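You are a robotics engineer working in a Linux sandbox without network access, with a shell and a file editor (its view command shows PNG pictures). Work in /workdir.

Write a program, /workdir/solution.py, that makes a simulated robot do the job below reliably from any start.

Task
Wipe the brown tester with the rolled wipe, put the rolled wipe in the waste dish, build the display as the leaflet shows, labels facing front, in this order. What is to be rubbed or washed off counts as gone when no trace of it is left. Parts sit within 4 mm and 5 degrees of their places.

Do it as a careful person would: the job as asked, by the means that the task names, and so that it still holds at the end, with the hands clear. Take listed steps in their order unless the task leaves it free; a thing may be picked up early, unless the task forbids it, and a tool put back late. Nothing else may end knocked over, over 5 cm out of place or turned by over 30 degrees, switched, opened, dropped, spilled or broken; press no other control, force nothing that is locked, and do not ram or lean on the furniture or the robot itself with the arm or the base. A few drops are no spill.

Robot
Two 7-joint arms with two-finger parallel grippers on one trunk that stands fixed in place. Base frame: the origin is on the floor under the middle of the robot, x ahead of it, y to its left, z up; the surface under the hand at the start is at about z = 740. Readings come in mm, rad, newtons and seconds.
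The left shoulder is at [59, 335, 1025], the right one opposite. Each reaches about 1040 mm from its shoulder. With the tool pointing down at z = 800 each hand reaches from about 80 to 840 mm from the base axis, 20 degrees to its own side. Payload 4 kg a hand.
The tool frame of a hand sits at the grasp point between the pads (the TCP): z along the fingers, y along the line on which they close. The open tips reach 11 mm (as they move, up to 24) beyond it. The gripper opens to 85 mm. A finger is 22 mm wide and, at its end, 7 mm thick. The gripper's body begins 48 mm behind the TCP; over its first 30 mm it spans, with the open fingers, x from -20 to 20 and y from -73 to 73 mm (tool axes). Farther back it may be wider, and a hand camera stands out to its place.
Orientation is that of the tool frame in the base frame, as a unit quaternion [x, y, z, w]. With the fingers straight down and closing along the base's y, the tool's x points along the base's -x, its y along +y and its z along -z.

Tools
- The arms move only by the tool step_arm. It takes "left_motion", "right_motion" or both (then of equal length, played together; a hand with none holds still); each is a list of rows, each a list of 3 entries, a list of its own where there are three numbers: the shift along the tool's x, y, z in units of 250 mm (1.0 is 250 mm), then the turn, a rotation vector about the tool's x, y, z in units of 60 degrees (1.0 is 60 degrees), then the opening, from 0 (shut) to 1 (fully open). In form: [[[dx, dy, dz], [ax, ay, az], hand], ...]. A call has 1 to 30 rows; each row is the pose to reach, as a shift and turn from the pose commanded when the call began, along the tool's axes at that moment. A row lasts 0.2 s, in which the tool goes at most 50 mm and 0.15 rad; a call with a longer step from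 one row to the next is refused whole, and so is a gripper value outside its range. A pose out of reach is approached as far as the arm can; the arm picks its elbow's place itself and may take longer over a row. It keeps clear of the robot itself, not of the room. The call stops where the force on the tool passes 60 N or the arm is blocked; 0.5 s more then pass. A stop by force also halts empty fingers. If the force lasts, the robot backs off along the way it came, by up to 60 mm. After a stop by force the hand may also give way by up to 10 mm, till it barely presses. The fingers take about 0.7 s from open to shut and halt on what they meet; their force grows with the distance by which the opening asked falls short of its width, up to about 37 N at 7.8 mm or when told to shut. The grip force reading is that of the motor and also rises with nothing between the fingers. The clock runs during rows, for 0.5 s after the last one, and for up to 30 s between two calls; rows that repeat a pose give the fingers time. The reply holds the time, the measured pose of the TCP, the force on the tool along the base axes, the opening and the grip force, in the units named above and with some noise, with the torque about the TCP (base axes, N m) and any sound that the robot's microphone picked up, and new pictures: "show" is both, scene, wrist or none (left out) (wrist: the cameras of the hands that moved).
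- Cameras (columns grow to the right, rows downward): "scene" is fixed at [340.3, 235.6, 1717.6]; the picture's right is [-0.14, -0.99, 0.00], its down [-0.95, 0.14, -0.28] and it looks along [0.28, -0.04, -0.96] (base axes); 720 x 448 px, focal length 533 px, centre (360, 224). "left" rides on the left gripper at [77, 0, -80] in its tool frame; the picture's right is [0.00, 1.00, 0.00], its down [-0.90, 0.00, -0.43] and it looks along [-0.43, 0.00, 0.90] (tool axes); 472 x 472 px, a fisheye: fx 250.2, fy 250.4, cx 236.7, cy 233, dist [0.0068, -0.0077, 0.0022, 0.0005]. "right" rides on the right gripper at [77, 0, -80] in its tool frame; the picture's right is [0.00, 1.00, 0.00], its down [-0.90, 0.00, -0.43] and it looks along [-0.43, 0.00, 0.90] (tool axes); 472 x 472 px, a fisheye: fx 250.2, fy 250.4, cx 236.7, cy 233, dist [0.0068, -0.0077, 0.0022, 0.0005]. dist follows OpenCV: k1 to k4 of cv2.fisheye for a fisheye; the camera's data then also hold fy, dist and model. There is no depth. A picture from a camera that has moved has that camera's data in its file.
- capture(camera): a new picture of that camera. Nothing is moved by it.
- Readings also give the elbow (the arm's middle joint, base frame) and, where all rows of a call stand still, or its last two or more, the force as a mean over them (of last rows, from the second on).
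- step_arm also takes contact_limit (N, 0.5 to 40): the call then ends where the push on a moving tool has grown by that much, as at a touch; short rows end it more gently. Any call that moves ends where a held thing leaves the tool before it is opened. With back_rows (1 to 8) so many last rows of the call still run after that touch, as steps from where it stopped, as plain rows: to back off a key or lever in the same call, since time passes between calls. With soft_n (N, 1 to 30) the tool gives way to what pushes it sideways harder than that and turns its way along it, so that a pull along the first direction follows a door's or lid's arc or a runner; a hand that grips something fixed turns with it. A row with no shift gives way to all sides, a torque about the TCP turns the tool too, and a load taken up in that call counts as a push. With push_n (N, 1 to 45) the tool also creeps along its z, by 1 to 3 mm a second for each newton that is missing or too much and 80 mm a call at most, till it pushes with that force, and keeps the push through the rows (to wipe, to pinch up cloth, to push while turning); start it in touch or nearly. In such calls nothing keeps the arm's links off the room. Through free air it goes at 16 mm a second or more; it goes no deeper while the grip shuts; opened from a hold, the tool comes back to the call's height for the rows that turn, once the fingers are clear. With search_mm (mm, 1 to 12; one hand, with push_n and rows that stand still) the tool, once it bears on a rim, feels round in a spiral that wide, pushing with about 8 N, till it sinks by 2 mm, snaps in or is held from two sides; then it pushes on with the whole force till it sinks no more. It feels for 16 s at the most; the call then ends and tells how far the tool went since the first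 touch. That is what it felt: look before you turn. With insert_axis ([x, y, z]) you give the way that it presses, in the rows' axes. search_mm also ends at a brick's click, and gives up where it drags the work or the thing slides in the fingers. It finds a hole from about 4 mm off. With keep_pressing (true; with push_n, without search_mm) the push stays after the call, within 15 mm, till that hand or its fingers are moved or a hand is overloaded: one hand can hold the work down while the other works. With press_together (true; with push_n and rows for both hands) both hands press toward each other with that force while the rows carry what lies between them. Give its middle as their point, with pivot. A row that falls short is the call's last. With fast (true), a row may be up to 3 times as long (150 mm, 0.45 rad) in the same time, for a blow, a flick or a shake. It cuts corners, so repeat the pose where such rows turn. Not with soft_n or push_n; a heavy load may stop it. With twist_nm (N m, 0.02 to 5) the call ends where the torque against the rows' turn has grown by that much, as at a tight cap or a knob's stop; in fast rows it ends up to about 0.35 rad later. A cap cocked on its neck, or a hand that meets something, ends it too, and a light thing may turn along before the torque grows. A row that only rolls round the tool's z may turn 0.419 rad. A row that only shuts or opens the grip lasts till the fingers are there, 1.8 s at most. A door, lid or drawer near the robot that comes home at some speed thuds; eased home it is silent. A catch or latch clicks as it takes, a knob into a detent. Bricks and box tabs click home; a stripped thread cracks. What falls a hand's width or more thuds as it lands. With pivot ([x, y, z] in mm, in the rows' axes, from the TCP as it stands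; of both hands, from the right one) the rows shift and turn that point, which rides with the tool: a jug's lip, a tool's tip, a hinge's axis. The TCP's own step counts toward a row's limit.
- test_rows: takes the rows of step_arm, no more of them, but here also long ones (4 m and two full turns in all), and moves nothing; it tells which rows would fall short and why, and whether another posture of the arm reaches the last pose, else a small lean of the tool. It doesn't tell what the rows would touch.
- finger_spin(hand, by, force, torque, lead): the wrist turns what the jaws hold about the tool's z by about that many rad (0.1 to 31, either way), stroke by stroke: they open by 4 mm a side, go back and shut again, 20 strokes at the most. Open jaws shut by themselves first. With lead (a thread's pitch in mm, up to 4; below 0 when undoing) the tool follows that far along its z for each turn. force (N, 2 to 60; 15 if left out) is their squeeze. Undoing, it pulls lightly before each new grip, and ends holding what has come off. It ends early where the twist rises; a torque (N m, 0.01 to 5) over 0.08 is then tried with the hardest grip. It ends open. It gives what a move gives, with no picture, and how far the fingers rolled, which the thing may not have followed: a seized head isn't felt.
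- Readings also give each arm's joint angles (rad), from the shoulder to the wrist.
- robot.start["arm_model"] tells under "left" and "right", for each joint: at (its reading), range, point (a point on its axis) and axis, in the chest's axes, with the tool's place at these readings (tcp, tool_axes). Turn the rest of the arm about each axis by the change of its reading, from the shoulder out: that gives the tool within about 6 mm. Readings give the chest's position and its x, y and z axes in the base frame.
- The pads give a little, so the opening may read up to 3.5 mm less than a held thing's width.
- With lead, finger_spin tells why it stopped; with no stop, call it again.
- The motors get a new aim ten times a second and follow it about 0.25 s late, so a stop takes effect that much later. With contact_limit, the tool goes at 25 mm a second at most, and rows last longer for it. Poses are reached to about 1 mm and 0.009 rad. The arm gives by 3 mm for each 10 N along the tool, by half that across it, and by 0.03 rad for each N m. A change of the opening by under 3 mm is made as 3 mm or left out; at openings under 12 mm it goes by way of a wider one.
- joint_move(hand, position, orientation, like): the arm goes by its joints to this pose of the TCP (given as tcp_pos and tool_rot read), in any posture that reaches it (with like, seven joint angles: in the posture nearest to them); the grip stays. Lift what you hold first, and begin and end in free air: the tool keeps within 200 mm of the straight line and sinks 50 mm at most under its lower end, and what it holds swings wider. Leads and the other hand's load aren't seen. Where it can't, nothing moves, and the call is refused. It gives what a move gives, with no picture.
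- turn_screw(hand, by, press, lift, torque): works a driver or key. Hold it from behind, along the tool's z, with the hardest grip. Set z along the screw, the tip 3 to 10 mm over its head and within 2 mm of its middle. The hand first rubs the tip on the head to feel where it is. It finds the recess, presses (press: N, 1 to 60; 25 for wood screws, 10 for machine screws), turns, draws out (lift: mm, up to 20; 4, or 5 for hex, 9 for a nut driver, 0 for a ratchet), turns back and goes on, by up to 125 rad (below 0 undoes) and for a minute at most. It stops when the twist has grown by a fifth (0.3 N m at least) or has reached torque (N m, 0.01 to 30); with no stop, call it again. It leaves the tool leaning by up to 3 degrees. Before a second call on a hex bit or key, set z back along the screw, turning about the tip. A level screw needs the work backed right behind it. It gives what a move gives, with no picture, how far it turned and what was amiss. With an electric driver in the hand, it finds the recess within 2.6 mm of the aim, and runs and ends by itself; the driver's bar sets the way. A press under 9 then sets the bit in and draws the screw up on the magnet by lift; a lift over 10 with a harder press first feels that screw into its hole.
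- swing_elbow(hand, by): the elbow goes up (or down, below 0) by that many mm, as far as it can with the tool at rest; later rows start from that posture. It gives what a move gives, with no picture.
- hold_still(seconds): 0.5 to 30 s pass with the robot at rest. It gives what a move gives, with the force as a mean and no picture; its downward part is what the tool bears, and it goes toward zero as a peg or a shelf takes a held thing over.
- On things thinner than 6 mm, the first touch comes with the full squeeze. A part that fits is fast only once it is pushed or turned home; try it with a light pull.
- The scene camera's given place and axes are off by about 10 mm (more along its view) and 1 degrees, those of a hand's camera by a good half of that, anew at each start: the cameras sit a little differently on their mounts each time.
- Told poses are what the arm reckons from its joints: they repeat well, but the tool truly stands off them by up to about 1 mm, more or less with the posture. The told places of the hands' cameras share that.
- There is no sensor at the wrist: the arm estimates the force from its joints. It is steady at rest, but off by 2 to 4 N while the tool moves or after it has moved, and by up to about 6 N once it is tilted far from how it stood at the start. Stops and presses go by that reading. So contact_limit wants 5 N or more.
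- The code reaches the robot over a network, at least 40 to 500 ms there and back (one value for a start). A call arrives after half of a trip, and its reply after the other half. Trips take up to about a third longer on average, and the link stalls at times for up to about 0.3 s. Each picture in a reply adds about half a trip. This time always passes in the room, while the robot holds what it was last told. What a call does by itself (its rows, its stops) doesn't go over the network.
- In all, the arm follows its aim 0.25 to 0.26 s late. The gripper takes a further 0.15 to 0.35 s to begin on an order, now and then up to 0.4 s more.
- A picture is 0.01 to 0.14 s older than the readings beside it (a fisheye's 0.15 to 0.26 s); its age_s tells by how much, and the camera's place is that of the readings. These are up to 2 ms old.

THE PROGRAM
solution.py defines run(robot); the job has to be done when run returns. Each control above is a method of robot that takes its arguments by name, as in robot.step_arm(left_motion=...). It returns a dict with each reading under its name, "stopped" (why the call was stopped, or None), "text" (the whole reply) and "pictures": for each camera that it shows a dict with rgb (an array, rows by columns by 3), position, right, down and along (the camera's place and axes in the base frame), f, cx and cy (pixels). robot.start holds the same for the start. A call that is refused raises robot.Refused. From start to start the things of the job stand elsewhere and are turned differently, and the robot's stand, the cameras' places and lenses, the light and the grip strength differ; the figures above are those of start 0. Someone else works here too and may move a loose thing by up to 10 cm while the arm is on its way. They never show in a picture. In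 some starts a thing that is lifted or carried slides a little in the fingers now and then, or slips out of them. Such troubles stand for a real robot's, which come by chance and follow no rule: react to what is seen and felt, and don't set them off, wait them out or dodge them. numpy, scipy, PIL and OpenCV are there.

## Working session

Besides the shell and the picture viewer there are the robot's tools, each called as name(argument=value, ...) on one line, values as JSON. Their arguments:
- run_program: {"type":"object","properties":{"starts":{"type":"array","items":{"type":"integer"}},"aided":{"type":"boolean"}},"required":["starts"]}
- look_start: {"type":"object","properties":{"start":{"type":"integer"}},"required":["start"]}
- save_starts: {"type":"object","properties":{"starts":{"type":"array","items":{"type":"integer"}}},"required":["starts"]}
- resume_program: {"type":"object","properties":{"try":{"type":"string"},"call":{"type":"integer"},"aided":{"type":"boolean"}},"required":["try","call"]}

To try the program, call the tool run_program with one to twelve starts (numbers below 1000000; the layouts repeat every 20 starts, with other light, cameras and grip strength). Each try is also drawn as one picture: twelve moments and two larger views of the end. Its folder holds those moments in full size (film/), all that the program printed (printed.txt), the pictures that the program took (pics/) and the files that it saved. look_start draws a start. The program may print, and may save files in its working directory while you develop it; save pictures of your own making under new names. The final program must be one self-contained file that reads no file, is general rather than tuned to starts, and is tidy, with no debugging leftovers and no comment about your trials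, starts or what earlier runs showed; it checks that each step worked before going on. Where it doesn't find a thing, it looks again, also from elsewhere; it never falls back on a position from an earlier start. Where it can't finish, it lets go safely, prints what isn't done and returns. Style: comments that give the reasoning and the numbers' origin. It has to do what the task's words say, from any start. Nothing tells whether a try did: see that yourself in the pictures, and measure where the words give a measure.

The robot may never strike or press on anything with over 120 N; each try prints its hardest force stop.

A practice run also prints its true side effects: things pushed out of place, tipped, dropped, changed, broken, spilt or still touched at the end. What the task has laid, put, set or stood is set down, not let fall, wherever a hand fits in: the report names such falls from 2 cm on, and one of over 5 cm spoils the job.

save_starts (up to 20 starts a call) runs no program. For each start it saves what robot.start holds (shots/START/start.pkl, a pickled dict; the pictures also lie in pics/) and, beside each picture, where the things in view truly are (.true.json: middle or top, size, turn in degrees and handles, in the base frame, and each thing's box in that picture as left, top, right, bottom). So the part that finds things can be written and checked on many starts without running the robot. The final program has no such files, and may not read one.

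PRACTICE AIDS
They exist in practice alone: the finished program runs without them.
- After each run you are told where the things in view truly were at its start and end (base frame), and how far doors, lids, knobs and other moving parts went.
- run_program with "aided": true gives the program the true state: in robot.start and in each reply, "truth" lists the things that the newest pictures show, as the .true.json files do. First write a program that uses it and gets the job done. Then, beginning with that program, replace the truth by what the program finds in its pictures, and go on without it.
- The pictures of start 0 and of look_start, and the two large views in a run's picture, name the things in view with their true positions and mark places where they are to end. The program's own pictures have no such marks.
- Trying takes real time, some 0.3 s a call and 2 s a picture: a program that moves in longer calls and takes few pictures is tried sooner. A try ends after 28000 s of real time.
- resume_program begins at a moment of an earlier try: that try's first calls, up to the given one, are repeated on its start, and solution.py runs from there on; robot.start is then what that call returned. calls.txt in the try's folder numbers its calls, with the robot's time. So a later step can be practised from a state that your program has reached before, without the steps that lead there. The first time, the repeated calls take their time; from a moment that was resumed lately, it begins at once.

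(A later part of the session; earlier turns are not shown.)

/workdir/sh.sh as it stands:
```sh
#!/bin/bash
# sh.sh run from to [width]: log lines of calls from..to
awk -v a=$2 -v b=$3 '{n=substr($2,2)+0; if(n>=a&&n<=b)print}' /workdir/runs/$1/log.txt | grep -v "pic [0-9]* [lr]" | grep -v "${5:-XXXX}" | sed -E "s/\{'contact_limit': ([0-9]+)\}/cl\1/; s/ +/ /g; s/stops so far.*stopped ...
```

```bash
cd /workdir; awk '$1>=707 && $1<=730' runs/037_start110/log.txt | cut -c1-200 | grep -v "look/travel" | head -60; cat t67.py; cat t66.py; grep SURVEY runs/037_start110/log.txt
```

```text
 708.0 #284   pic 73 left
 708.0 #284   FIT recover/find_again HEADER [71, 72, 73] sup 0.28 n 357 (766.0 458.5 747.7 y-91.3 t2.8) d [-0.1  0.4 -0.  -0.8 -0.  -2.1]
 708.0 #284   FIT relocate/confirmed HEADER [71, 72, 73] sup 0.45 n 6 (676.6 120.2 838.5 y-92.2 t0.1) d [-0.1  1.1 -0.  -0.1  0.  -2.3]
 708.0 #284   FIT relocate/confirmed HEADER [71, 72, 73] sup 0.92 n 357 (762.7 458.4 747.7 y-91.4 t5.1) d [ 6.3 -6.7 -0.3 -5.1 -0.1  1.1]
 708.0 #284   FIT relocate/confirmed HEADER [71, 72, 73] sup 0.57 n 540 (764.9 457.9 740.6 y-91.3 t4.1) d [-7.5 -8.9  0.6 -4.1 -0.1 -0.9]
 708.0 #284   FIT relocate/confirmed HEADER [71, 72, 73] sup 0.93 n 357 (762.3 458.2 747.2 y-91.5 t5.4) d [ 0.9 -0.  -1.   0.6 -0.1 -0.2]
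 708.0 #284   FIT relocate/confirmed HEADER [71, 72, 73] sup 0.93 n 357 (762.3 458.2 747.2 y-91.5 t5.4) d [ 0.4  1.7 -0.4  1.8 -0.3 -0.2]
 708.0 #284   FIT relocate/confirmed HEADER [71, 72, 73] sup 0.93 n 357 (762.3 458.2 747.2 y88.5 t5.4) d [ 0.3  0.9 -0.2 -0.4  0.2 -0.1]
 708.0 #284   FIT relocate/confirmed HEADER [71, 72, 73] sup 0.93 n 357 (762.3 458.2 747.2 y88.5 t5.4) d [ 0.7  0.4  1.6 -1.6 -0.6 -0.2]
 708.0 #284   FIT relocate/confirmed HEADER [71, 72, 73] sup 0.93 n 357 (762.3 458.2 747.2 y-91.5 t5.4) d [ 1.5  1.1  1.9  2.2 -0.9 -0.2]
 708.0 #284   FIT relocate/confirmed HEADER [71, 72, 73] sup 0.81 n 540 (772.8 458.3 862.1 y88.6 t175.2) d [ 0.2 -2.8 -1.  -3.   0.1 -0.1]
 708.0 #284   FIT relocate/confirmed HEADER [71, 72, 73] sup 0.81 n 540 (772.8 458.3 862.1 y88.6 t175.2) d [ 1.1 -2.1 -1.  -2.3 -0.3  0.1]
 708.0 #284   FIT relocate/confirmed HEADER [71, 72, 73] sup 0.93 n 357 (762.3 458.2 747.2 y-91.5 t5.4) d [ 0.2  0.2  2.4  2.1 -0.4  0.2]
 708.0 #284   FIT relocate/confirmed HEADER [71, 72, 73] sup 0.93 n 357 (762.3 458.2 747.2 y88.5 t5.4) d [ 1.3 -0.6  3.1 -2.5 -0.3  0.2]
 708.0 #284   FIT relocate/confirmed HEADER [71, 72, 73] sup 0.93 n 357 (762.3 458.2 747.2 y88.5 t5.4) d [ 1.6 -0.8 -3.2 -0.1  0.1  0.1]
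 708.0 #284   FIT relocate/confirmed HEADER [71, 72, 73] sup 0.93 n 357 (762.3 458.2 747.2 y-91.5 t5.4) d [-0.2 -0.8  2.4  1.2  1.1  0.7]
 708.0 #284   FIT relocate/confirmed HEADER [71, 72, 73] sup 0.81 n 540 (772.8 458.3 862.2 y88.6 t175.2) d [ 1.4 -2.2  1.5 -2.9 -0.1  0.5]
 708.0 #284   FIT relocate/confirmed HEADER [71, 72, 73] sup 0.81 n 540 (772.8 458.3 862.2 y88.6 t175.2) d [ 1.7 -0.1  3.  -1.   0.   0.2]
 708.0 #284   FIT relocate/confirmed HEADER [71, 72, 73] sup 0.93 n 357 (762.3 458.2 747.2 y-91.5 t5.4) d [ 2.3  1.1 -5.  -0.5  0.   0.4]
 708.0 #284   FIT relocate/confirmed HEADER [71, 72, 73] sup 0.93 n 357 (762.3 458.2 747.2 y-91.5 t5.4) d [ 2.5  0.5 -3.4  0.5 -1.  -0.1]
 708.0 #284   FIT relocate/confirmed HEADER [71, 72, 73] sup 0.81 n 540 (772.8 458.3 862.1 y-91.4 t175.2) d [ 0.   2.8 -1.9  2.7  0.5 -0.3]
 708.0 #284   FIT relocate/confirmed HEADER [71, 72, 73] sup 0.93 n 357 (762.3 458.2 747.2 y-91.5 t5.3) d [ 2.9  1.1 -5.8 -0.8 -0.7  0.3]
 708.0 #284   FIT relocate/confirmed HEADER [71, 72, 73] sup 0.81 n 540 (772.8 458.3 862.1 y-91.4 t175.2) d [ 0.6  3.5 -3.3  2.6 -0.8 -0.6]
 708.0 #284   FIT relocate/confirmed HEADER [71, 72, 73] sup 0.81 n 540 (772.8 458.3 862.1 y-91.4 t175.2) d [ 0.5  0.5  1.1  2.   0.4 -0. ]
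 708.0 #284   FIT relocate/confirmed HEADER [71, 72, 73] sup 0.93 n 357 (762.3 458.2 747.2 y88.5 t5.4) d [-1.2  0.8 -0.4 -0.1  1.6 -0.2]
 708.0 #284   FIT relocate/confirmed HEADER [71, 72, 73] sup 0.81 n 540 (772.8 458.3 862.1 y88.6 t175.2) d [-2.  -4.9 -5.  -2.8  0.8 -0.2]
 708.0 #284 RELOCATE header 115 True (762.3 458.2 747.2 y-91.5 t5.4)
 708.0 #284 FIND_AGAIN header(762.3 458.2 747.2 y-91.5 t5.4)
 708.0 #284 RECOVER done
 708.0 #284 EXC in plan NoGrip the header can't be gripped
 708.0 #284 EXC in install NoGrip the header can't be gripped
 721.4 #286   pic 74 left
 724.5 #288   pic 75 left
 727.9 #290   pic 76 left
 727.9 #290   FIT recover/find_again HEADER [74, 75, 76] sup 0.92 n 355 (762.1 458.3 746.8 y-91.4 t5.5) d [-0.1 -0.1 -0.4 -0.1  0.   0. ]
 727.9 #290 FIND_AGAIN header(762.1 458.3 746.8 y-91.4 t5.5)
 727.9 #290 RECOVER done
 727.9 #290 EXC in plan NoGrip the header can't be gripped
 727.9 #290 EXC in install NoGrip the header can't be gripped
from dev import *
ims=[]
for a in sys.argv[1:]:
    run,ks=a.split(':'); P=pickle.load(open(f'runs/{run}/pics.pkl','rb'))
    for k in map(int,ks.split(',')):
        im=np.ascontiguousarray(gam(np.ascontiguousarray(P[k]['rgb'][...,::-1]))); cv2.putText(im,run[-3:]+':%d'%k,(5,20),0,.7,(0,255,255),2); ims.append(im)
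while len(ims)%3: ims.append(0*ims[0])
cv2.imwrite('v/a.png',np.vstack([np.hstack(ims[i:i+3]) for i in range(0,len(ims),3)]))
# t66.py RUN pic... : crops of the held brown tester + unrolled skin, with the check's numbers
from dev import *
def row(run,ks):
    V=pics(run); ims=[]
    for k in ks:
        v=V[k]; raw=pickle.load(open(f'runs/{run}/pics.pkl','rb'))[k]; pose=Pose(*raw['fit'])
        c=v.project(pose.at((0,0,58))).astype(int); im=cv2.copyMakeBorder(gam(np.ascontiguousarray(v.lens['rgb'][...,::-1])),100,100,100,100,0)[c[1]+10:c[1]+190,c[0]+10:c[0]+190]
        im=cv2.resize(im,None,fx=2.2,fy=2.2,interpolation=cv2.INTER_CUBIC)
        middle = 90 * round(azimuth(pose.local(v.camera.p)) / 90)
        col=v.colours(v.project(pose.at(SHORT.surface(np.arange(100)[:, None], middle + np.arange(-30, 31, 3)))))+1
        label = 4 + np.diff(np.median(col[4:19, :, 1], 1)).argmax()
        bands=((8, 22), (30, 48), (56, 72), (82, 88)) if middle%180==0 else ((label - 3, label - 1), (81, 87),(20,32))
        print(k,middle,label,[round(float(blueness(col[a:b])),2) for a,b in bands])
        cv2.putText(im,str(k),(5,20),0,.7,(0,255,255),2); ims.append(im)
    return np.hstack(ims)
if __name__=='__main__':
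    rows=[row(a.split(':')[0],list(map(int,a.split(':')[1].split(',')))) for a in sys.argv[1:]]
    w=max(r.shape[1] for r in rows); cv2.imwrite('v/a.png',np.vstack([np.pad(r,((0,0),(0,w-r.shape[1]),(0,0))) for r in rows]))
 102.7 #42 SURVEY bias [-1.8  0.2  0. ] base(623.5 120.1 740.0 y-90.0 t0.0) header(766.0 458.3 747.7 y-92.1 t3.0) first cheek(718.3 504.6 748.0 y-92.2 t0.2) second cheek(667.0 416.5 747.8 y-92.1 t0.2) rail(622.2 463.0 747.5 y-92.0 t0.9) dish(566.5 434.4 747.6 y-92.1 t0.0) pink(705.8 -255.8 747.7 y-104.2 t0.1) teal(740.1 -90.5 748.0 y-133.1 t0.1) orange(694.9 -169.3 748.1 y-91.6 t0.0) brown(584.5 -76.3 747.7 y-104.0 t0.0) grey(624.8 -242.1 747.7 y-135.9 t0.0) wipe(518.6 -200.8 748.8 y-97.6 t0.0)
```

```bash
cd /workdir; cat src/c_vision.py
```

```text
# ---------------------------------------------------------------------------
# Vision: known shapes are fitted to the edges in the hand cameras' pictures.
# ---------------------------------------------------------------------------

def in_disc(pixels):
    """Which pixels lie in the picture and in the fisheye's lit disc, which has a radius of 255 px."""
    return (np.abs(pixels - 236).max(-1) < 230) & (np.linalg.norm(pixels - 236, axis=-1) < 245)


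class View:
    """One picture of a hand camera. `mounts` holds each camera's correction."""

    def __init__(self, hand, picture, solids, mounts):
        self.hand, self.lens, self.solids, self.mounts = hand, picture, solids, mounts
        self.image = cv2.GaussianBlur(picture["rgb"].astype(np.float32), (0, 0), 0.7)
        axes = np.array([picture[k] for k in ("right", "down", "along")], float).T
        self.told = Pose(picture["position"], Rotation.from_matrix(axes).as_matrix())

    @property
    def camera(self):
        return self.told * self.mounts[self.hand]

    def project(self, points):
        """OpenCV's fisheye model."""
        c, lens = self.camera.local(points), self.lens
        radius = np.hypot(c[..., 0], c[..., 1]) + 1e-9
        angle = np.arctan2(radius, c[..., 2])
        bent = angle * np.polyval([*lens["dist"][::-1], 1], np.minimum(angle, 1.3) ** 2)
        return c[..., :2] * (bent / radius)[..., None] * (lens["f"], lens["fy"]) + (lens["cx"], lens["cy"])

    def colours(self, pixels):
        flat = pixels.reshape(len(pixels), -1, 2).astype(np.float32)
        seen = cv2.remap(self.image, flat, None, cv2.INTER_LINEAR, borderMode=cv2.BORDER_REPLICATE)
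        return seen.reshape(*pixels.shape[:-1], 3)

    def sees(self, points, solids=()):
        """Which points lie in the picture with nothing in between."""
        free = in_disc(self.project(points))
        free[free] = in_sight(self.camera.p, points[free], [*self.solids, *solids])
        return free


def contrast(before, after, shade):
    """Edge strength: the change of colour, relative to the brightness there.

    Where the shape's colour tells which way the change must go (`shade`, from
    outside to inside), edges that go the other way don't count.
    """
    step = before - after
    size = np.linalg.norm(step, axis=-1) / 1.7 if shade is None else np.maximum(step @ shade, 0)
    return size, size / ((before + after).mean(-1) / 2 + 20)


def edge_offsets(view, pixels, normals, shade, window):
    """Distance in px to the likeliest edge along each normal, and its credit (0 to 1)."""
    steps = np.arange(-2 * window - 2, 2 * window + 2.1, 0.5)
    along = normals[:, ::-1] * (1, -1)
    grid = (pixels[:, None, None] + steps[:, None, None] * normals[:, None, None]
            + np.array([-1.5, 0, 1.5])[:, None] * along[:, None, None])
    line = view.colours(grid).mean(2)
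    size, strength = contrast(line[:, :-2], line[:, 2:], shade)
    left, middle, right = size[:, :-2], size[:, 1:-1], size[:, 2:]
    place = steps[2:-2] + 0.25 * (right - left) / np.maximum(2 * middle - left - right, 1e-3)
    # Grain gives strengths of about 0.015, faint real edges about 0.05.
    credit = strength[:, 1:-1] ** 2 / (strength[:, 1:-1] ** 2 + 0.05 ** 2)
    credit *= (middle >= left) & (middle > right)
    best = (credit * np.exp(-0.5 * np.minimum(place / window, 9) ** 2)).argmax(1)
    rows = np.arange(len(best))
    return place[rows, best], credit[rows, best]


def measure(shape, pose, view, solids, window):
    """For each visible outline point: its edge's offset, credit and slope by the pose."""
    points, tangents, outward = shape.outline(pose.local(view.camera.p))
    seen = view.sees(pose.at(points), [*solids, (pose, shape.hiders)])
    if isinstance(shape, Plate) and abs(pose.p[2] - TRAY) < 1.4:
        seen &= points[:, 2] > 1  # its holder on the parts' board hides the lower edge
    if not seen.any():
        return np.zeros(0), np.zeros(0), np.zeros((0, 6))
    points, tangents, outward = points[seen], tangents[seen], outward[seen]
    pixels = view.project(pose.at(points))
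    slopes = (view.project(pose.at(points[:, None] + 0.1 * np.eye(3))) - pixels[:, None]) / 0.1
    normals = unit(np.einsum("ni,nij->nj", tangents, slopes))[:, ::-1] * (1, -1)
    pull = np.einsum("nij,nj->ni", slopes, normals)
    sign = np.where((pull * outward).sum(1) < 0, -1, 1)[:, None]
    offsets, credit = edge_offsets(view, pixels, normals * sign, shape.shade, window)
    return offsets, credit, np.hstack([pull, np.cross(points, pull)]) * sign


class Fit:
    """A shape's pose, refined on the pictures' edges within a given spread.

    `spread` is how far the point `pivot` may shift from the guess (mm), and the shape turn
    (degrees), all in the shape's own axes. `support` is the share of the visible outline
    that lies on an edge, `count` the number of its points.
    """

    def __init__(self, shape, guess, views, spread, solids=(), windows=(4, 3, 2, 1.5, 1, 1), pivot=(0, 0, 0)):
        effect = np.eye(6)
        effect[:3, 3:] = np.cross(np.eye(3), pivot).T
        prior = effect.T @ np.diag(np.r_[spread[:3], np.radians(spread[3:])] ** -2.0) @ effect
        self.pose = guess
        for window in windows:
            found = [measure(shape, self.pose, view, solids, window) for view in views]
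            offsets, credit, slopes = (np.concatenate(part) for part in zip(*found))
            step = np.zeros(6)
            for _ in range(4):
                misses = offsets - slopes @ step
                weights = credit / (1 + (2 * misses / window) ** 2) / window ** 2
                self.information = slopes.T @ (slopes * weights[:, None])
                step = np.linalg.solve(self.information + prior,
                                       slopes.T @ (weights * offsets) - prior @ guess.offset(self.pose))
            self.pose = self.pose.nudged(step)
        self.count = len(offsets)
        self.support = (credit * np.exp(-0.5 * misses ** 2)).sum() / max(self.count, 1)


def search(shape, views, centre, reach, yaws, keep, solids=(), cell=2.0):
    """The `keep` best upright poses within `reach` (x, y) of centre, with their scores.

    The pictures are laid onto the planes of the shape's level edges. There an
    edge looks the same from everywhere, so the evidence of all pictures can be
    added up and the shape's edges slid over it.
    """
    points, outward = shape.level_edges()
    rim = int(np.linalg.norm(points[:, :2], axis=1).max() / cell) + 2
    nx, ny = (int(r / cell) for r in reach)
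    xs, ys = (c + cell * np.arange(-n - rim, n + rim + 1) for c, n in zip(centre, (nx, ny)))
    bins = 24
    evidence = {}
    for height in np.unique(points[:, 2]):
        plane = np.stack(np.broadcast_arrays(xs[:, None], ys, centre[2] + height), -1)
        total, looks = np.zeros((bins, len(xs), len(ys)), np.float32), 1.0
        for view in views:
            seen = view.sees(plane[::4, ::4], solids).repeat(4, 0).repeat(4, 1)[:len(xs), :len(ys)]
            if seen.any():
                laid = cv2.GaussianBlur(view.colours(view.project(plane)), (0, 0), 0.6)
                gx, gy = (np.gradient(laid, axis=k) / (laid.mean(-1, keepdims=True) + 20) for k in (0, 1))
                mix = np.eye(3) / 1.7 if shape.shade is None else -np.array([shape.shade]).T
                gx, gy = (gx @ mix).astype(np.float32), (gy @ mix).astype(np.float32)
                energy = (gx ** 2 + gy ** 2).sum(-1) + 1e-9
                credit = seen * energy / (energy + 0.05 ** 2)
                for k, a in enumerate(np.arange(bins) * 2 * np.pi / bins):
                    part = gx * np.float32(np.cos(a)) + gy * np.float32(np.sin(a))
                    part = part if shape.shade is None else np.maximum(part, 0)
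                    total[k] += credit * (((part ** 2).sum(-1) / energy) ** 4 - 0.15)
                looks = looks + seen
        evidence[height] = total / np.float32(looks)
    scores = np.zeros((len(yaws), 2 * nx + 1, 2 * ny + 1), np.float32)
    for score, yaw in zip(scores, yaws):
        cells = np.round(points @ turn(Z, yaw).T / cell).astype(int) + rim
        facing = np.round((azimuth(outward) + yaw) * bins / 360).astype(int) % bins
        for (i, j, _), k, height in zip(cells, facing, points[:, 2]):
            score += evidence[height][k, i:i + 2 * nx + 1, j:j + 2 * ny + 1]
    best = scores.max(0) / len(points)
    peaks = np.argwhere(best == ndimage.maximum_filter(best, int(20 / cell) | 1))
    peaks = sorted(map(tuple, peaks), key=lambda ij: -best[ij])[:keep]
    return [(standing(xs[i + rim], ys[j + rim], centre[2], yaws[scores[:, i, j].argmax()]), best[i, j])
            for i, j in peaks]


def calibrate(views, guess):
    """How one camera sits on its hand, and where that arm sees the base.

    Each picture of the base tells where the camera was relative to it. With
    the hand turned several ways, only one mount makes all of them agree.
    """
    sightings = []
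    for view in views:
        start = search(BASE, [view], guess.p, (26, 26), guess.yaw + np.arange(-4, 5), 1)[0][0]
        fit = Fit(BASE, start, [view], (10, 10, 10, 2, 2, 2))
        if fit.count > 350 and fit.support > 0.6:
            # The arm's own reckoning is off by some tenths of a mm with each posture.
            noise = np.linalg.inv(fit.information) + np.diag([0.2, 0.2, 0.2, 0.0005, 0.0005, 0.0005]) ** 2
            sightings.append((view.told, view.camera.inverse() * fit.pose, np.linalg.inv(np.linalg.cholesky(noise))))

    def unpack(d):
        return Pose().nudged(d[:6]), guess.nudged(np.r_[d[6:8], 0, 0, 0, d[8]])

    def misses(d):
        mount, base = unpack(d)
        errors = [weight @ base.offset(told * mount * seen) for told, seen, weight in sightings]
        return np.concatenate([*errors, d[:6] / [8, 8, 8, 0.02, 0.02, 0.02], d[6:] / 100])

    solved = least_squares(misses, np.zeros(9), loss="soft_l1", f_scale=2, x_scale="jac")
    return *unpack(solved.x), len(sightings)


def skin_colour(shape, pose, view, heights, angles, solids):
    """The mean colour of a patch of a bottle, and how well the picture shows it (0 to 1)."""
    z, a = np.array(heights, float)[:, None], np.array(angles, float)
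    points = shape.surface(z, a)
    normals = unit(np.cross(shape.surface(z, a + 1) - points, points - shape.surface(z - 1, a)))
    eye = pose.local(view.camera.p) - points
    facing = (unit(eye) * normals).sum(-1) * view.sees(pose.at(points), solids)
    sharpness = np.clip(facing * 250 / np.linalg.norm(eye, axis=-1), 0, 1) * (facing > 0.2)
    weights = sharpness[..., None] + 1e-9
    return (view.colours(view.project(pose.at(points))) * weights).sum((0, 1)) / weights.sum(), sharpness.mean()


def likeness(view, colour):
    """For each pixel, how much it speaks for a colour (0 to 1). Hues that the picture is full of say little."""
    def bins(colours):
        red, green, blue = np.moveaxis(np.log(colours + 4), -1, 0)
        axes = (32 + (red - green) / 0.03, 32 + (blue - green) / 0.03, green / 0.15)
        return tuple(np.clip(axis, 0, 63).astype(int) for axis in axes)

    def density(colours, blur):
        counts = np.zeros((64, 64, 40))
        np.add.at(counts, bins(colours), 1)
        return ndimage.gaussian_filter(counts / counts.sum(), blur)

    hue_blur = 1 + 3 * np.ptp(np.log(colour))  # the stronger a hue, the more it changes with the light
    own = density(colour, (hue_blur, hue_blur, 3))
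    return (own / (own + density(view.image, 1) + 1e-4))[bins(view.image)]


def best_rests(points, rate, centre, reach, count):
    """Poses in which some points rest on the table, or on something low, within `reach` of centre; best first.

    Of `count` random poses the best are kept, and each of those is varied, less and less.
    `rate` scores poses, given as middles and axes; it is told how coarse the search still is.
    """
    chance = np.random.default_rng(0)
    low, high = (centre[0] - reach, centre[1] - reach, TABLE), (centre[0] + reach, centre[1] + reach, TABLE + STEP)
    places, turns = chance.uniform(low, high, (count, 3)), Rotation.from_quat(chance.normal(size=(count, 4)))
    brood = 1
    for level in range(15):
        coarse, axes = 0.85 ** level, turns.as_matrix().transpose(0, 2, 1)
        batches = [slice(k, k + 10000) for k in range(0, len(axes), 10000)]  # to spare the memory
        middles = places - np.concatenate([(axes[batch, :, 2] @ points.T).min(1) for batch in batches])[:, None] * Z
        scores = np.concatenate([rate(middles[batch], axes[batch], coarse) for batch in batches])
        best = scores.reshape(-1, brood).argmax(1) + np.arange(0, len(scores), brood)
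        best = best[np.argsort(-scores[best])][:int(count / 40 * 0.72 ** level) + 1]
        brood = 10 if len(best) > 400 else 30
        noise = chance.normal(size=(len(best) * brood, 6)) * chance.uniform(0, coarse, (len(best) * brood, 1))
        noise[::brood] = 0
        places = np.clip(places[best.repeat(brood)] + 14 * noise[:, :3], low, high)
        turns = turns[best.repeat(brood)] * Rotation.from_rotvec(0.25 * noise[:, 3:])
    return [(Pose(middles[k], axes[k].T), scores[k]) for k in best]


def cells(pixels):
    """The rows and columns of pixels."""
    return np.moveaxis(np.clip(pixels.round().astype(int), 0, 471), -1, 0)[::-1]


def fallen_bottle(shape, colours, label_top, views, centre, reach):
    """Likely poses of a bottle that lies or leans: they cover its body's colour and its cap's (and paper's)."""
    z, angles = np.linspace(4, shape.height - 4, 10)[:, None], np.arange(0, 360, 30)
    on_label = (z > 10) & (z < label_top) & (np.abs(angles % 180 - 90) < 44)
    parts = (on_label | (z > shape.height - 23)).ravel().astype(int)
    points = shape.surface(z, angles).reshape(-1, 3) - shape.height / 2 * Z
    normals = unit(points * (1, 2.5, 0))
    gains = [np.stack([likeness(view, colour) - 0.25 for colour in colours]) for view in views]

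    def rate(middles, axes, _):
        covered = 0
        for view, gain in zip(views, gains):
            pixels = view.project(middles[:, None] + points @ axes)
            facing = np.einsum("nki,ni->nk", normals @ axes, unit(view.camera.p - middles))
            covered += (np.maximum(facing, 0) * in_disc(pixels) * gain[(parts, *cells(pixels))]) @ np.eye(2)[parts]
        return np.sqrt(np.maximum(covered, 0)).sum(1) + 0.01 * covered.sum(1)

    # In three pictures a fallen tester scores 9 or more, and the best of other places about 6.
    rests = best_rests(points, rate, centre, reach, 20000)
    return [pose * Pose(-shape.height / 2 * Z) for pose, score in rests if score > 7]


def unexplained(view, colour, known):
    """What the known things (poses with shapes) don't account for in a picture.

    That is each pixel's likeness to a colour, and its distance to the next edge of each of 12 directions.
    """
    slopes = np.array([cv2.Sobel(np.log(view.image + 20), cv2.CV_32F, *way) for way in ((1, 0), (0, 1))])
    gx, gy = np.take_along_axis(slopes, (slopes ** 2).sum(0).argmax(-1)[None, ..., None], -1)[..., 0]
    edges = cv2.Canny(np.int16(gx * 1000), np.int16(gy * 1000), 150, 300, L2gradient=True)
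    gain = cv2.GaussianBlur(np.minimum(likeness(view, colour), 0.5) * 2 - 0.3, (0, 0), 2)
    for pose, shape in known:
        points, tangents, _ = shape.outline(pose.local(view.camera.p))
        dashes = view.project(pose.at(np.stack([points - 3 * tangents, points + 3 * tangents], 1)))
        seen = view.sees(pose.at(points), [(pose, shape.hiders)])
        cv2.polylines(edges, dashes[seen].round().astype(np.int32), False, 0, 4)
        for low, high in shape.boxes:
            grid = np.stack(np.meshgrid(*np.linspace(low, high, 5).T), -1).reshape(-1, 3)
            cv2.fillConvexPoly(gain, cv2.convexHull(view.project(pose.at(grid)).astype(np.int32)), 0)
    askew = np.abs(wrap(np.degrees(np.arctan2(gx, -gy)) - np.arange(0, 180, 15)[:, None, None], 180)) > 13
    return gain, np.stack([cv2.distanceTransform(np.uint8(off | (edges == 0)), cv2.DIST_L2, 3) for off in askew])


def fallen_plate(shape, colour, known, views, centre, reach):
    """Likely poses of a plate that lies or leans: its outline runs along edges, and its face covers its colour."""
    middle, (rim_points, tangents, _) = shape.face.mean(0), shape.edges[:, ::shape.edges.shape[1] // 30]
    points = np.vstack([rim_points, rim_points + 4 * tangents, shape.face[::len(shape.face) // 14]]) - middle
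    maps, n = [unexplained(view, colour, known) for view in views], len(rim_points)

    def rate(middles, axes, coarse):
        score = 0
        for view, (gain, distances) in zip(views, maps):
            pixels = view.project(middles[:, None] + points @ axes)
            (rows, columns), lit, steps = cells(pixels), in_disc(pixels), pixels[:, n:2 * n] - pixels[:, :n]
            near = np.exp(-0.5 * (distances / (2 + 5 * coarse)) ** 2)
            near -= 0.7 * near.mean(0) + 0.1  # where edges run all ways, a match says little
            matches = near[np.round(azimuth(steps) / 15).astype(int) % 12, rows[:, :n], columns[:, :n]]
            score += (matches * lit[:, :n] * np.minimum(np.linalg.norm(steps, axis=-1) / 3, 1)).mean(1)
            facing = np.abs((axes[:, 1] * unit(view.camera.p - middles)).sum(1))
            score += (gain[rows, columns] * lit)[:, 2 * n:].mean(1) * np.sqrt(facing)
        return score

    return [pose * Pose(-middle) for pose, _ in best_rests(rim_points - middle, rate, centre, reach, 80000)]


def print_evidence(shape, pose, views, solids):
    """Above 0 if the print is on a sign's -y side. Letters stand out by 0.35 in log brightness, grain by 0.12."""
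    height = shape.boxes[0][1, 2]
    points, evidence = pose.at(np.mgrid[-50:51:2, :1, 6:height - 5:2].reshape(3, -1).T), 0
    for view in views:
        seen = view.sees(points, solids)
        if seen.mean() > 0.5:
            brightness = np.log(view.colours(view.project(points[seen])).mean(-1) + 10)
            facing = unit(points.mean(0) - view.camera.p) @ pose.R[:, 1]
            evidence += facing ** 3 * (np.percentile(brightness, 98) - np.median(brightness) - 0.22)
    return evidence
```

```bash
cd /workdir; cat t71.py; python3 t71.py; ./sh.sh 037_start108 376 392 200
```

```text
import re,glob
n=0
for d in sorted(glob.glob('runs/0[2-3]*_start*')):
    try: L=open(d+'/log.txt').read().split('\n')
    except: continue
    n+=1
    for i,l in enumerate(L):
        if 'DROPPED' in l and not any('INJECT' in x for x in L[max(0,i-6):i+1]):
            name=l.split()[3]; tr=[x for x in L[i:i+25] if 'TRUTH '+name in x]; pre=[x for x in L[max(0,i-25):i] if 'TRUTH '+name in x]
            print(d[5:],name,l.split()[4] if name not in('first','second') else l.split()[5],re.sub(r'array|[()\[\]]| +',' ',l[l.index('['):]).replace('  ','')[:62],'|',tr[0][tr[0].index('->'):] if tr else '')
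print(n)
020_start11 grey install/place/travel/play  451.6, 520.6, 1012.8, 651.1, -267.7, 1089.1  | -> [-743.0, -308.0, 18.0] -80.0 tilt 89
021_start22 brown carry/place/travel/play 510.3, 115.8, 824.3,507.3, 19.5, 884.1  | -> [688.0, -402.0, 17.0] -56.0 tilt 91
021_start36 brown carry/pick/move/play  450.3, 519.9, 1010. ,610.6, -86.8, 886.7  | -> [609.0, -82.0, 801.0] -74.0 tilt 2
021_start36 brown carry/place/travel/play  450.3, 519.3, 1009.1,610.1, -89. , 889. | -> [611.0, -112.0, 801.0] -82.0 tilt 0
022_start25 brown carry/pick/move/play 624.3, 9.1, 886.6, 449.7, -520.4, 1010.3  | -> [624.0, 2.0, 801.0] -89.0 tilt 0
023_start52 brown carry/place/travel/play  453.7, 520.9, 1009.2, 590.2, -167.3, 885. | -> [642.0, -218.0, 765.0] -149.0 tilt 91
025_start61 first carry/place/travel/play 586.1, 293.8, 977.4, 450.2, -520.1, 1010.3  | 
025_start66 second carry/place/travel/play 653.1, 129. , 893. , 451. , -520.5, 1010.7  | 
026_start72 orange carry/place/travel/play  450.2, 519.9, 1010. , 623.8, -123.7, 1050.6  | 
026_start72 orange carry/pick/move/play 645.9, 133.9, 966.9, 449.8, -520.1, 1009.7  | 
033_start84 brown carry/place/travel/play  452.4, 520.3, 1011. , 564.1, -130.4, 932.4  | -> [346.0, -158.0, 17.0] 15.0 tilt 91
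034_start101 pink carry/pick/move/play  451.1, 520. , 1009.6, 691.8, -219.3, 918.9  | 
034_start89 brown carry/place/travel/play 545.1, -59.5, 928.7, 450.5, -519.5, 1009.9  | -> [451.0, -94.0, 755.0] -110.0 tilt 93
034_start91 brown carry/pick/move/play  449.7, 519.9, 1010.7, 597.9, -154.5, 888.3  | -> [600.0, -153.0, 828.0] -90.0 tilt 0
034_start98 rail carry/pick/move/play 617.9, 369.7, 836.5, 443.9, -519.4, 1012.6  | 
034_start99 pink carry/place/travel/play  449.5, 519.8, 1010.2, 730.9, -349.8, 993.6  | -> [734.0, -350.0, 816.0] -105.0 tilt 0
035_start103 grey carry/place/travel/play  451.5, 521. , 1010.9, 560.6, -219.4, 928. | -> [-115.0, -424.0, 17.0] -60.0 tilt 91
037_start108 brown carry/place/travel/play  452. , 519.4, 1012.3, 558.8, -195.6, 896.4  | 
037_start108 brown carry/place/travel/play  450.7, 520.1, 1010.5, 577.6, -121.8, 976.4  | 
037_start109 orange carry/place/travel/play  450. , 520. , 1009.7, 628. , -88.4, 1038.4  | 
037_start110 second carry/pick/move/play 664.8, 388.3, 896.9, 449.5, -520. , 1009.8  | 
88
#376 grasp/travel R5 [577.7 -189.6 912.9] o70.8 F[-1.6 -2.1 1.1] q[-0.5 0.7 -1. 1.8 0.9 0.6 -0.5] 
#377 FIT sighted/refit SHORT [94] sup 0.44 n 134 (581.6 -188.2 747.6 y-63.8 t0.1) d [0.3 -0.1 -0. 0. 0. -1.9]
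#377 FIT sighted/refit SHORT [41, 42, 43, 93, 94] sup 0.65 n 697 (581.5 -188.0 747.7 y-62.5 t0.1) d [0. -0. 0. 0. 0. -0.6]
#378 grasp/move cl12 R4 [577. -189.9 852.2] o70.8 F[-0.8 -2.1 1.7] q[-0.3 0.7 -0.8 1.9 1.1 0.5 -0.7] 
#379 FIT sighted/refit SHORT [95] sup 0.43 n 133 (580.6 -187.6 747.5 y-64.3 t0.1) d [-0.8 -0.6 -0.2 0. -0. -1.9]
#379 FIT sighted/refit SHORT [41, 42, 43, 93, 94, 95] sup 0.60 n 830 (581.5 -188.0 747.8 y-62.6 t0.1) d [-0. -0.1 0.1 0. 0. -0.1]
#380 settle/move R2 [577.3 -190. 852.6] o70.8 F[-0.7 -2. 1.6] q[-0.3 0.7 -0.8 1.9 1.1 0.5 -0.7] 
#381 settle/move R2 [577.2 -189.8 853.6] o70.8 F[-1. -0.7 2.1] q[-0.3 0.7 -0.8 1.9 1.1 0.5 -0.7] 
#382 grasp/set_opening R1 [577.2 -189.7 853.7] o54.5 F[-1.1 -0.5 2.1] q[-0.3 0.7 -0.8 1.9 1.1 0.5 -0.7] 
#383 pick/move R5 [577.1 -190.1 881.9] o54.5 F[0.3 -2.3 -0.6] q[-0.4 0.7 -0.9 1.9 1. 0.6 -0.6] 
#384 DROPPED brown carry/place/travel/play [array([450.7, 520.1, 1010.5]), array([577.6, -121.8, 976.4])]
#384 EXC in install Dropped the brown is not where it was
#385 recover/lift R3 [577.5 -121.9 1016.8] o0.0 F[0.6 -1.2 1.4] q[-0.3 0.5 -1. 1.6 0.7 0.9 -0.6] heard: thud, thud
#386 recover/set_opening R1 [577.4 -121.7 1016.4] o30.0 F[0.6 -1.3 1.4] q[-0.3 0.5 -1. 1.6 0.7 0.9 -0.6] 
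#387 look/travel R11 [423.5 -46. 937.3] o85.3 F[-0.6 -1.8 0.9] q[0.6 0.7 -0.7 1.7 1. 1.4 -1.6] 
#389 look/travel R12 [437. -114. 968.6] o85.3 F[-0.9 -1.1 2.2] q[-0.1 0.2 -0.8 2.1 0.5 0.5 -1.6] 
#391 look/travel R11 [537. -193.1 989. ] o85.3 F[-0.3 -2.4 -1.1] q[-0.5 0.6 -0.9 1.5 0.1 1.1 -1.3] 
#392 FIT recover/find_again SHORT [96, 97, 98] sup 0.22 n 378 (582.9 -119.4 748.0 y-67.1 t0.0) d [-0.8 1.5 -0. -0. 0. 2.7]
#392 FIT recover/find_again TALL [96, 97, 98] sup 0.75 n 245 (648.2 19.8 778.9 y-86.4 t1.0) d [-0.4 -0.2 -0.5 -0.1 0.1 2.7]
#392 FIT recover/find_again TALL [96, 97, 98] sup 0.82 n 315 (648.3 -45.0 778.6 y-87.1 t0.6) d [-0.8 -0.4 -0.4 -0.1 0.1 3.3]
#392 RELOCATE brown 115 False (581.8 -120.7 748.0 y-69.8 t0.0)
```

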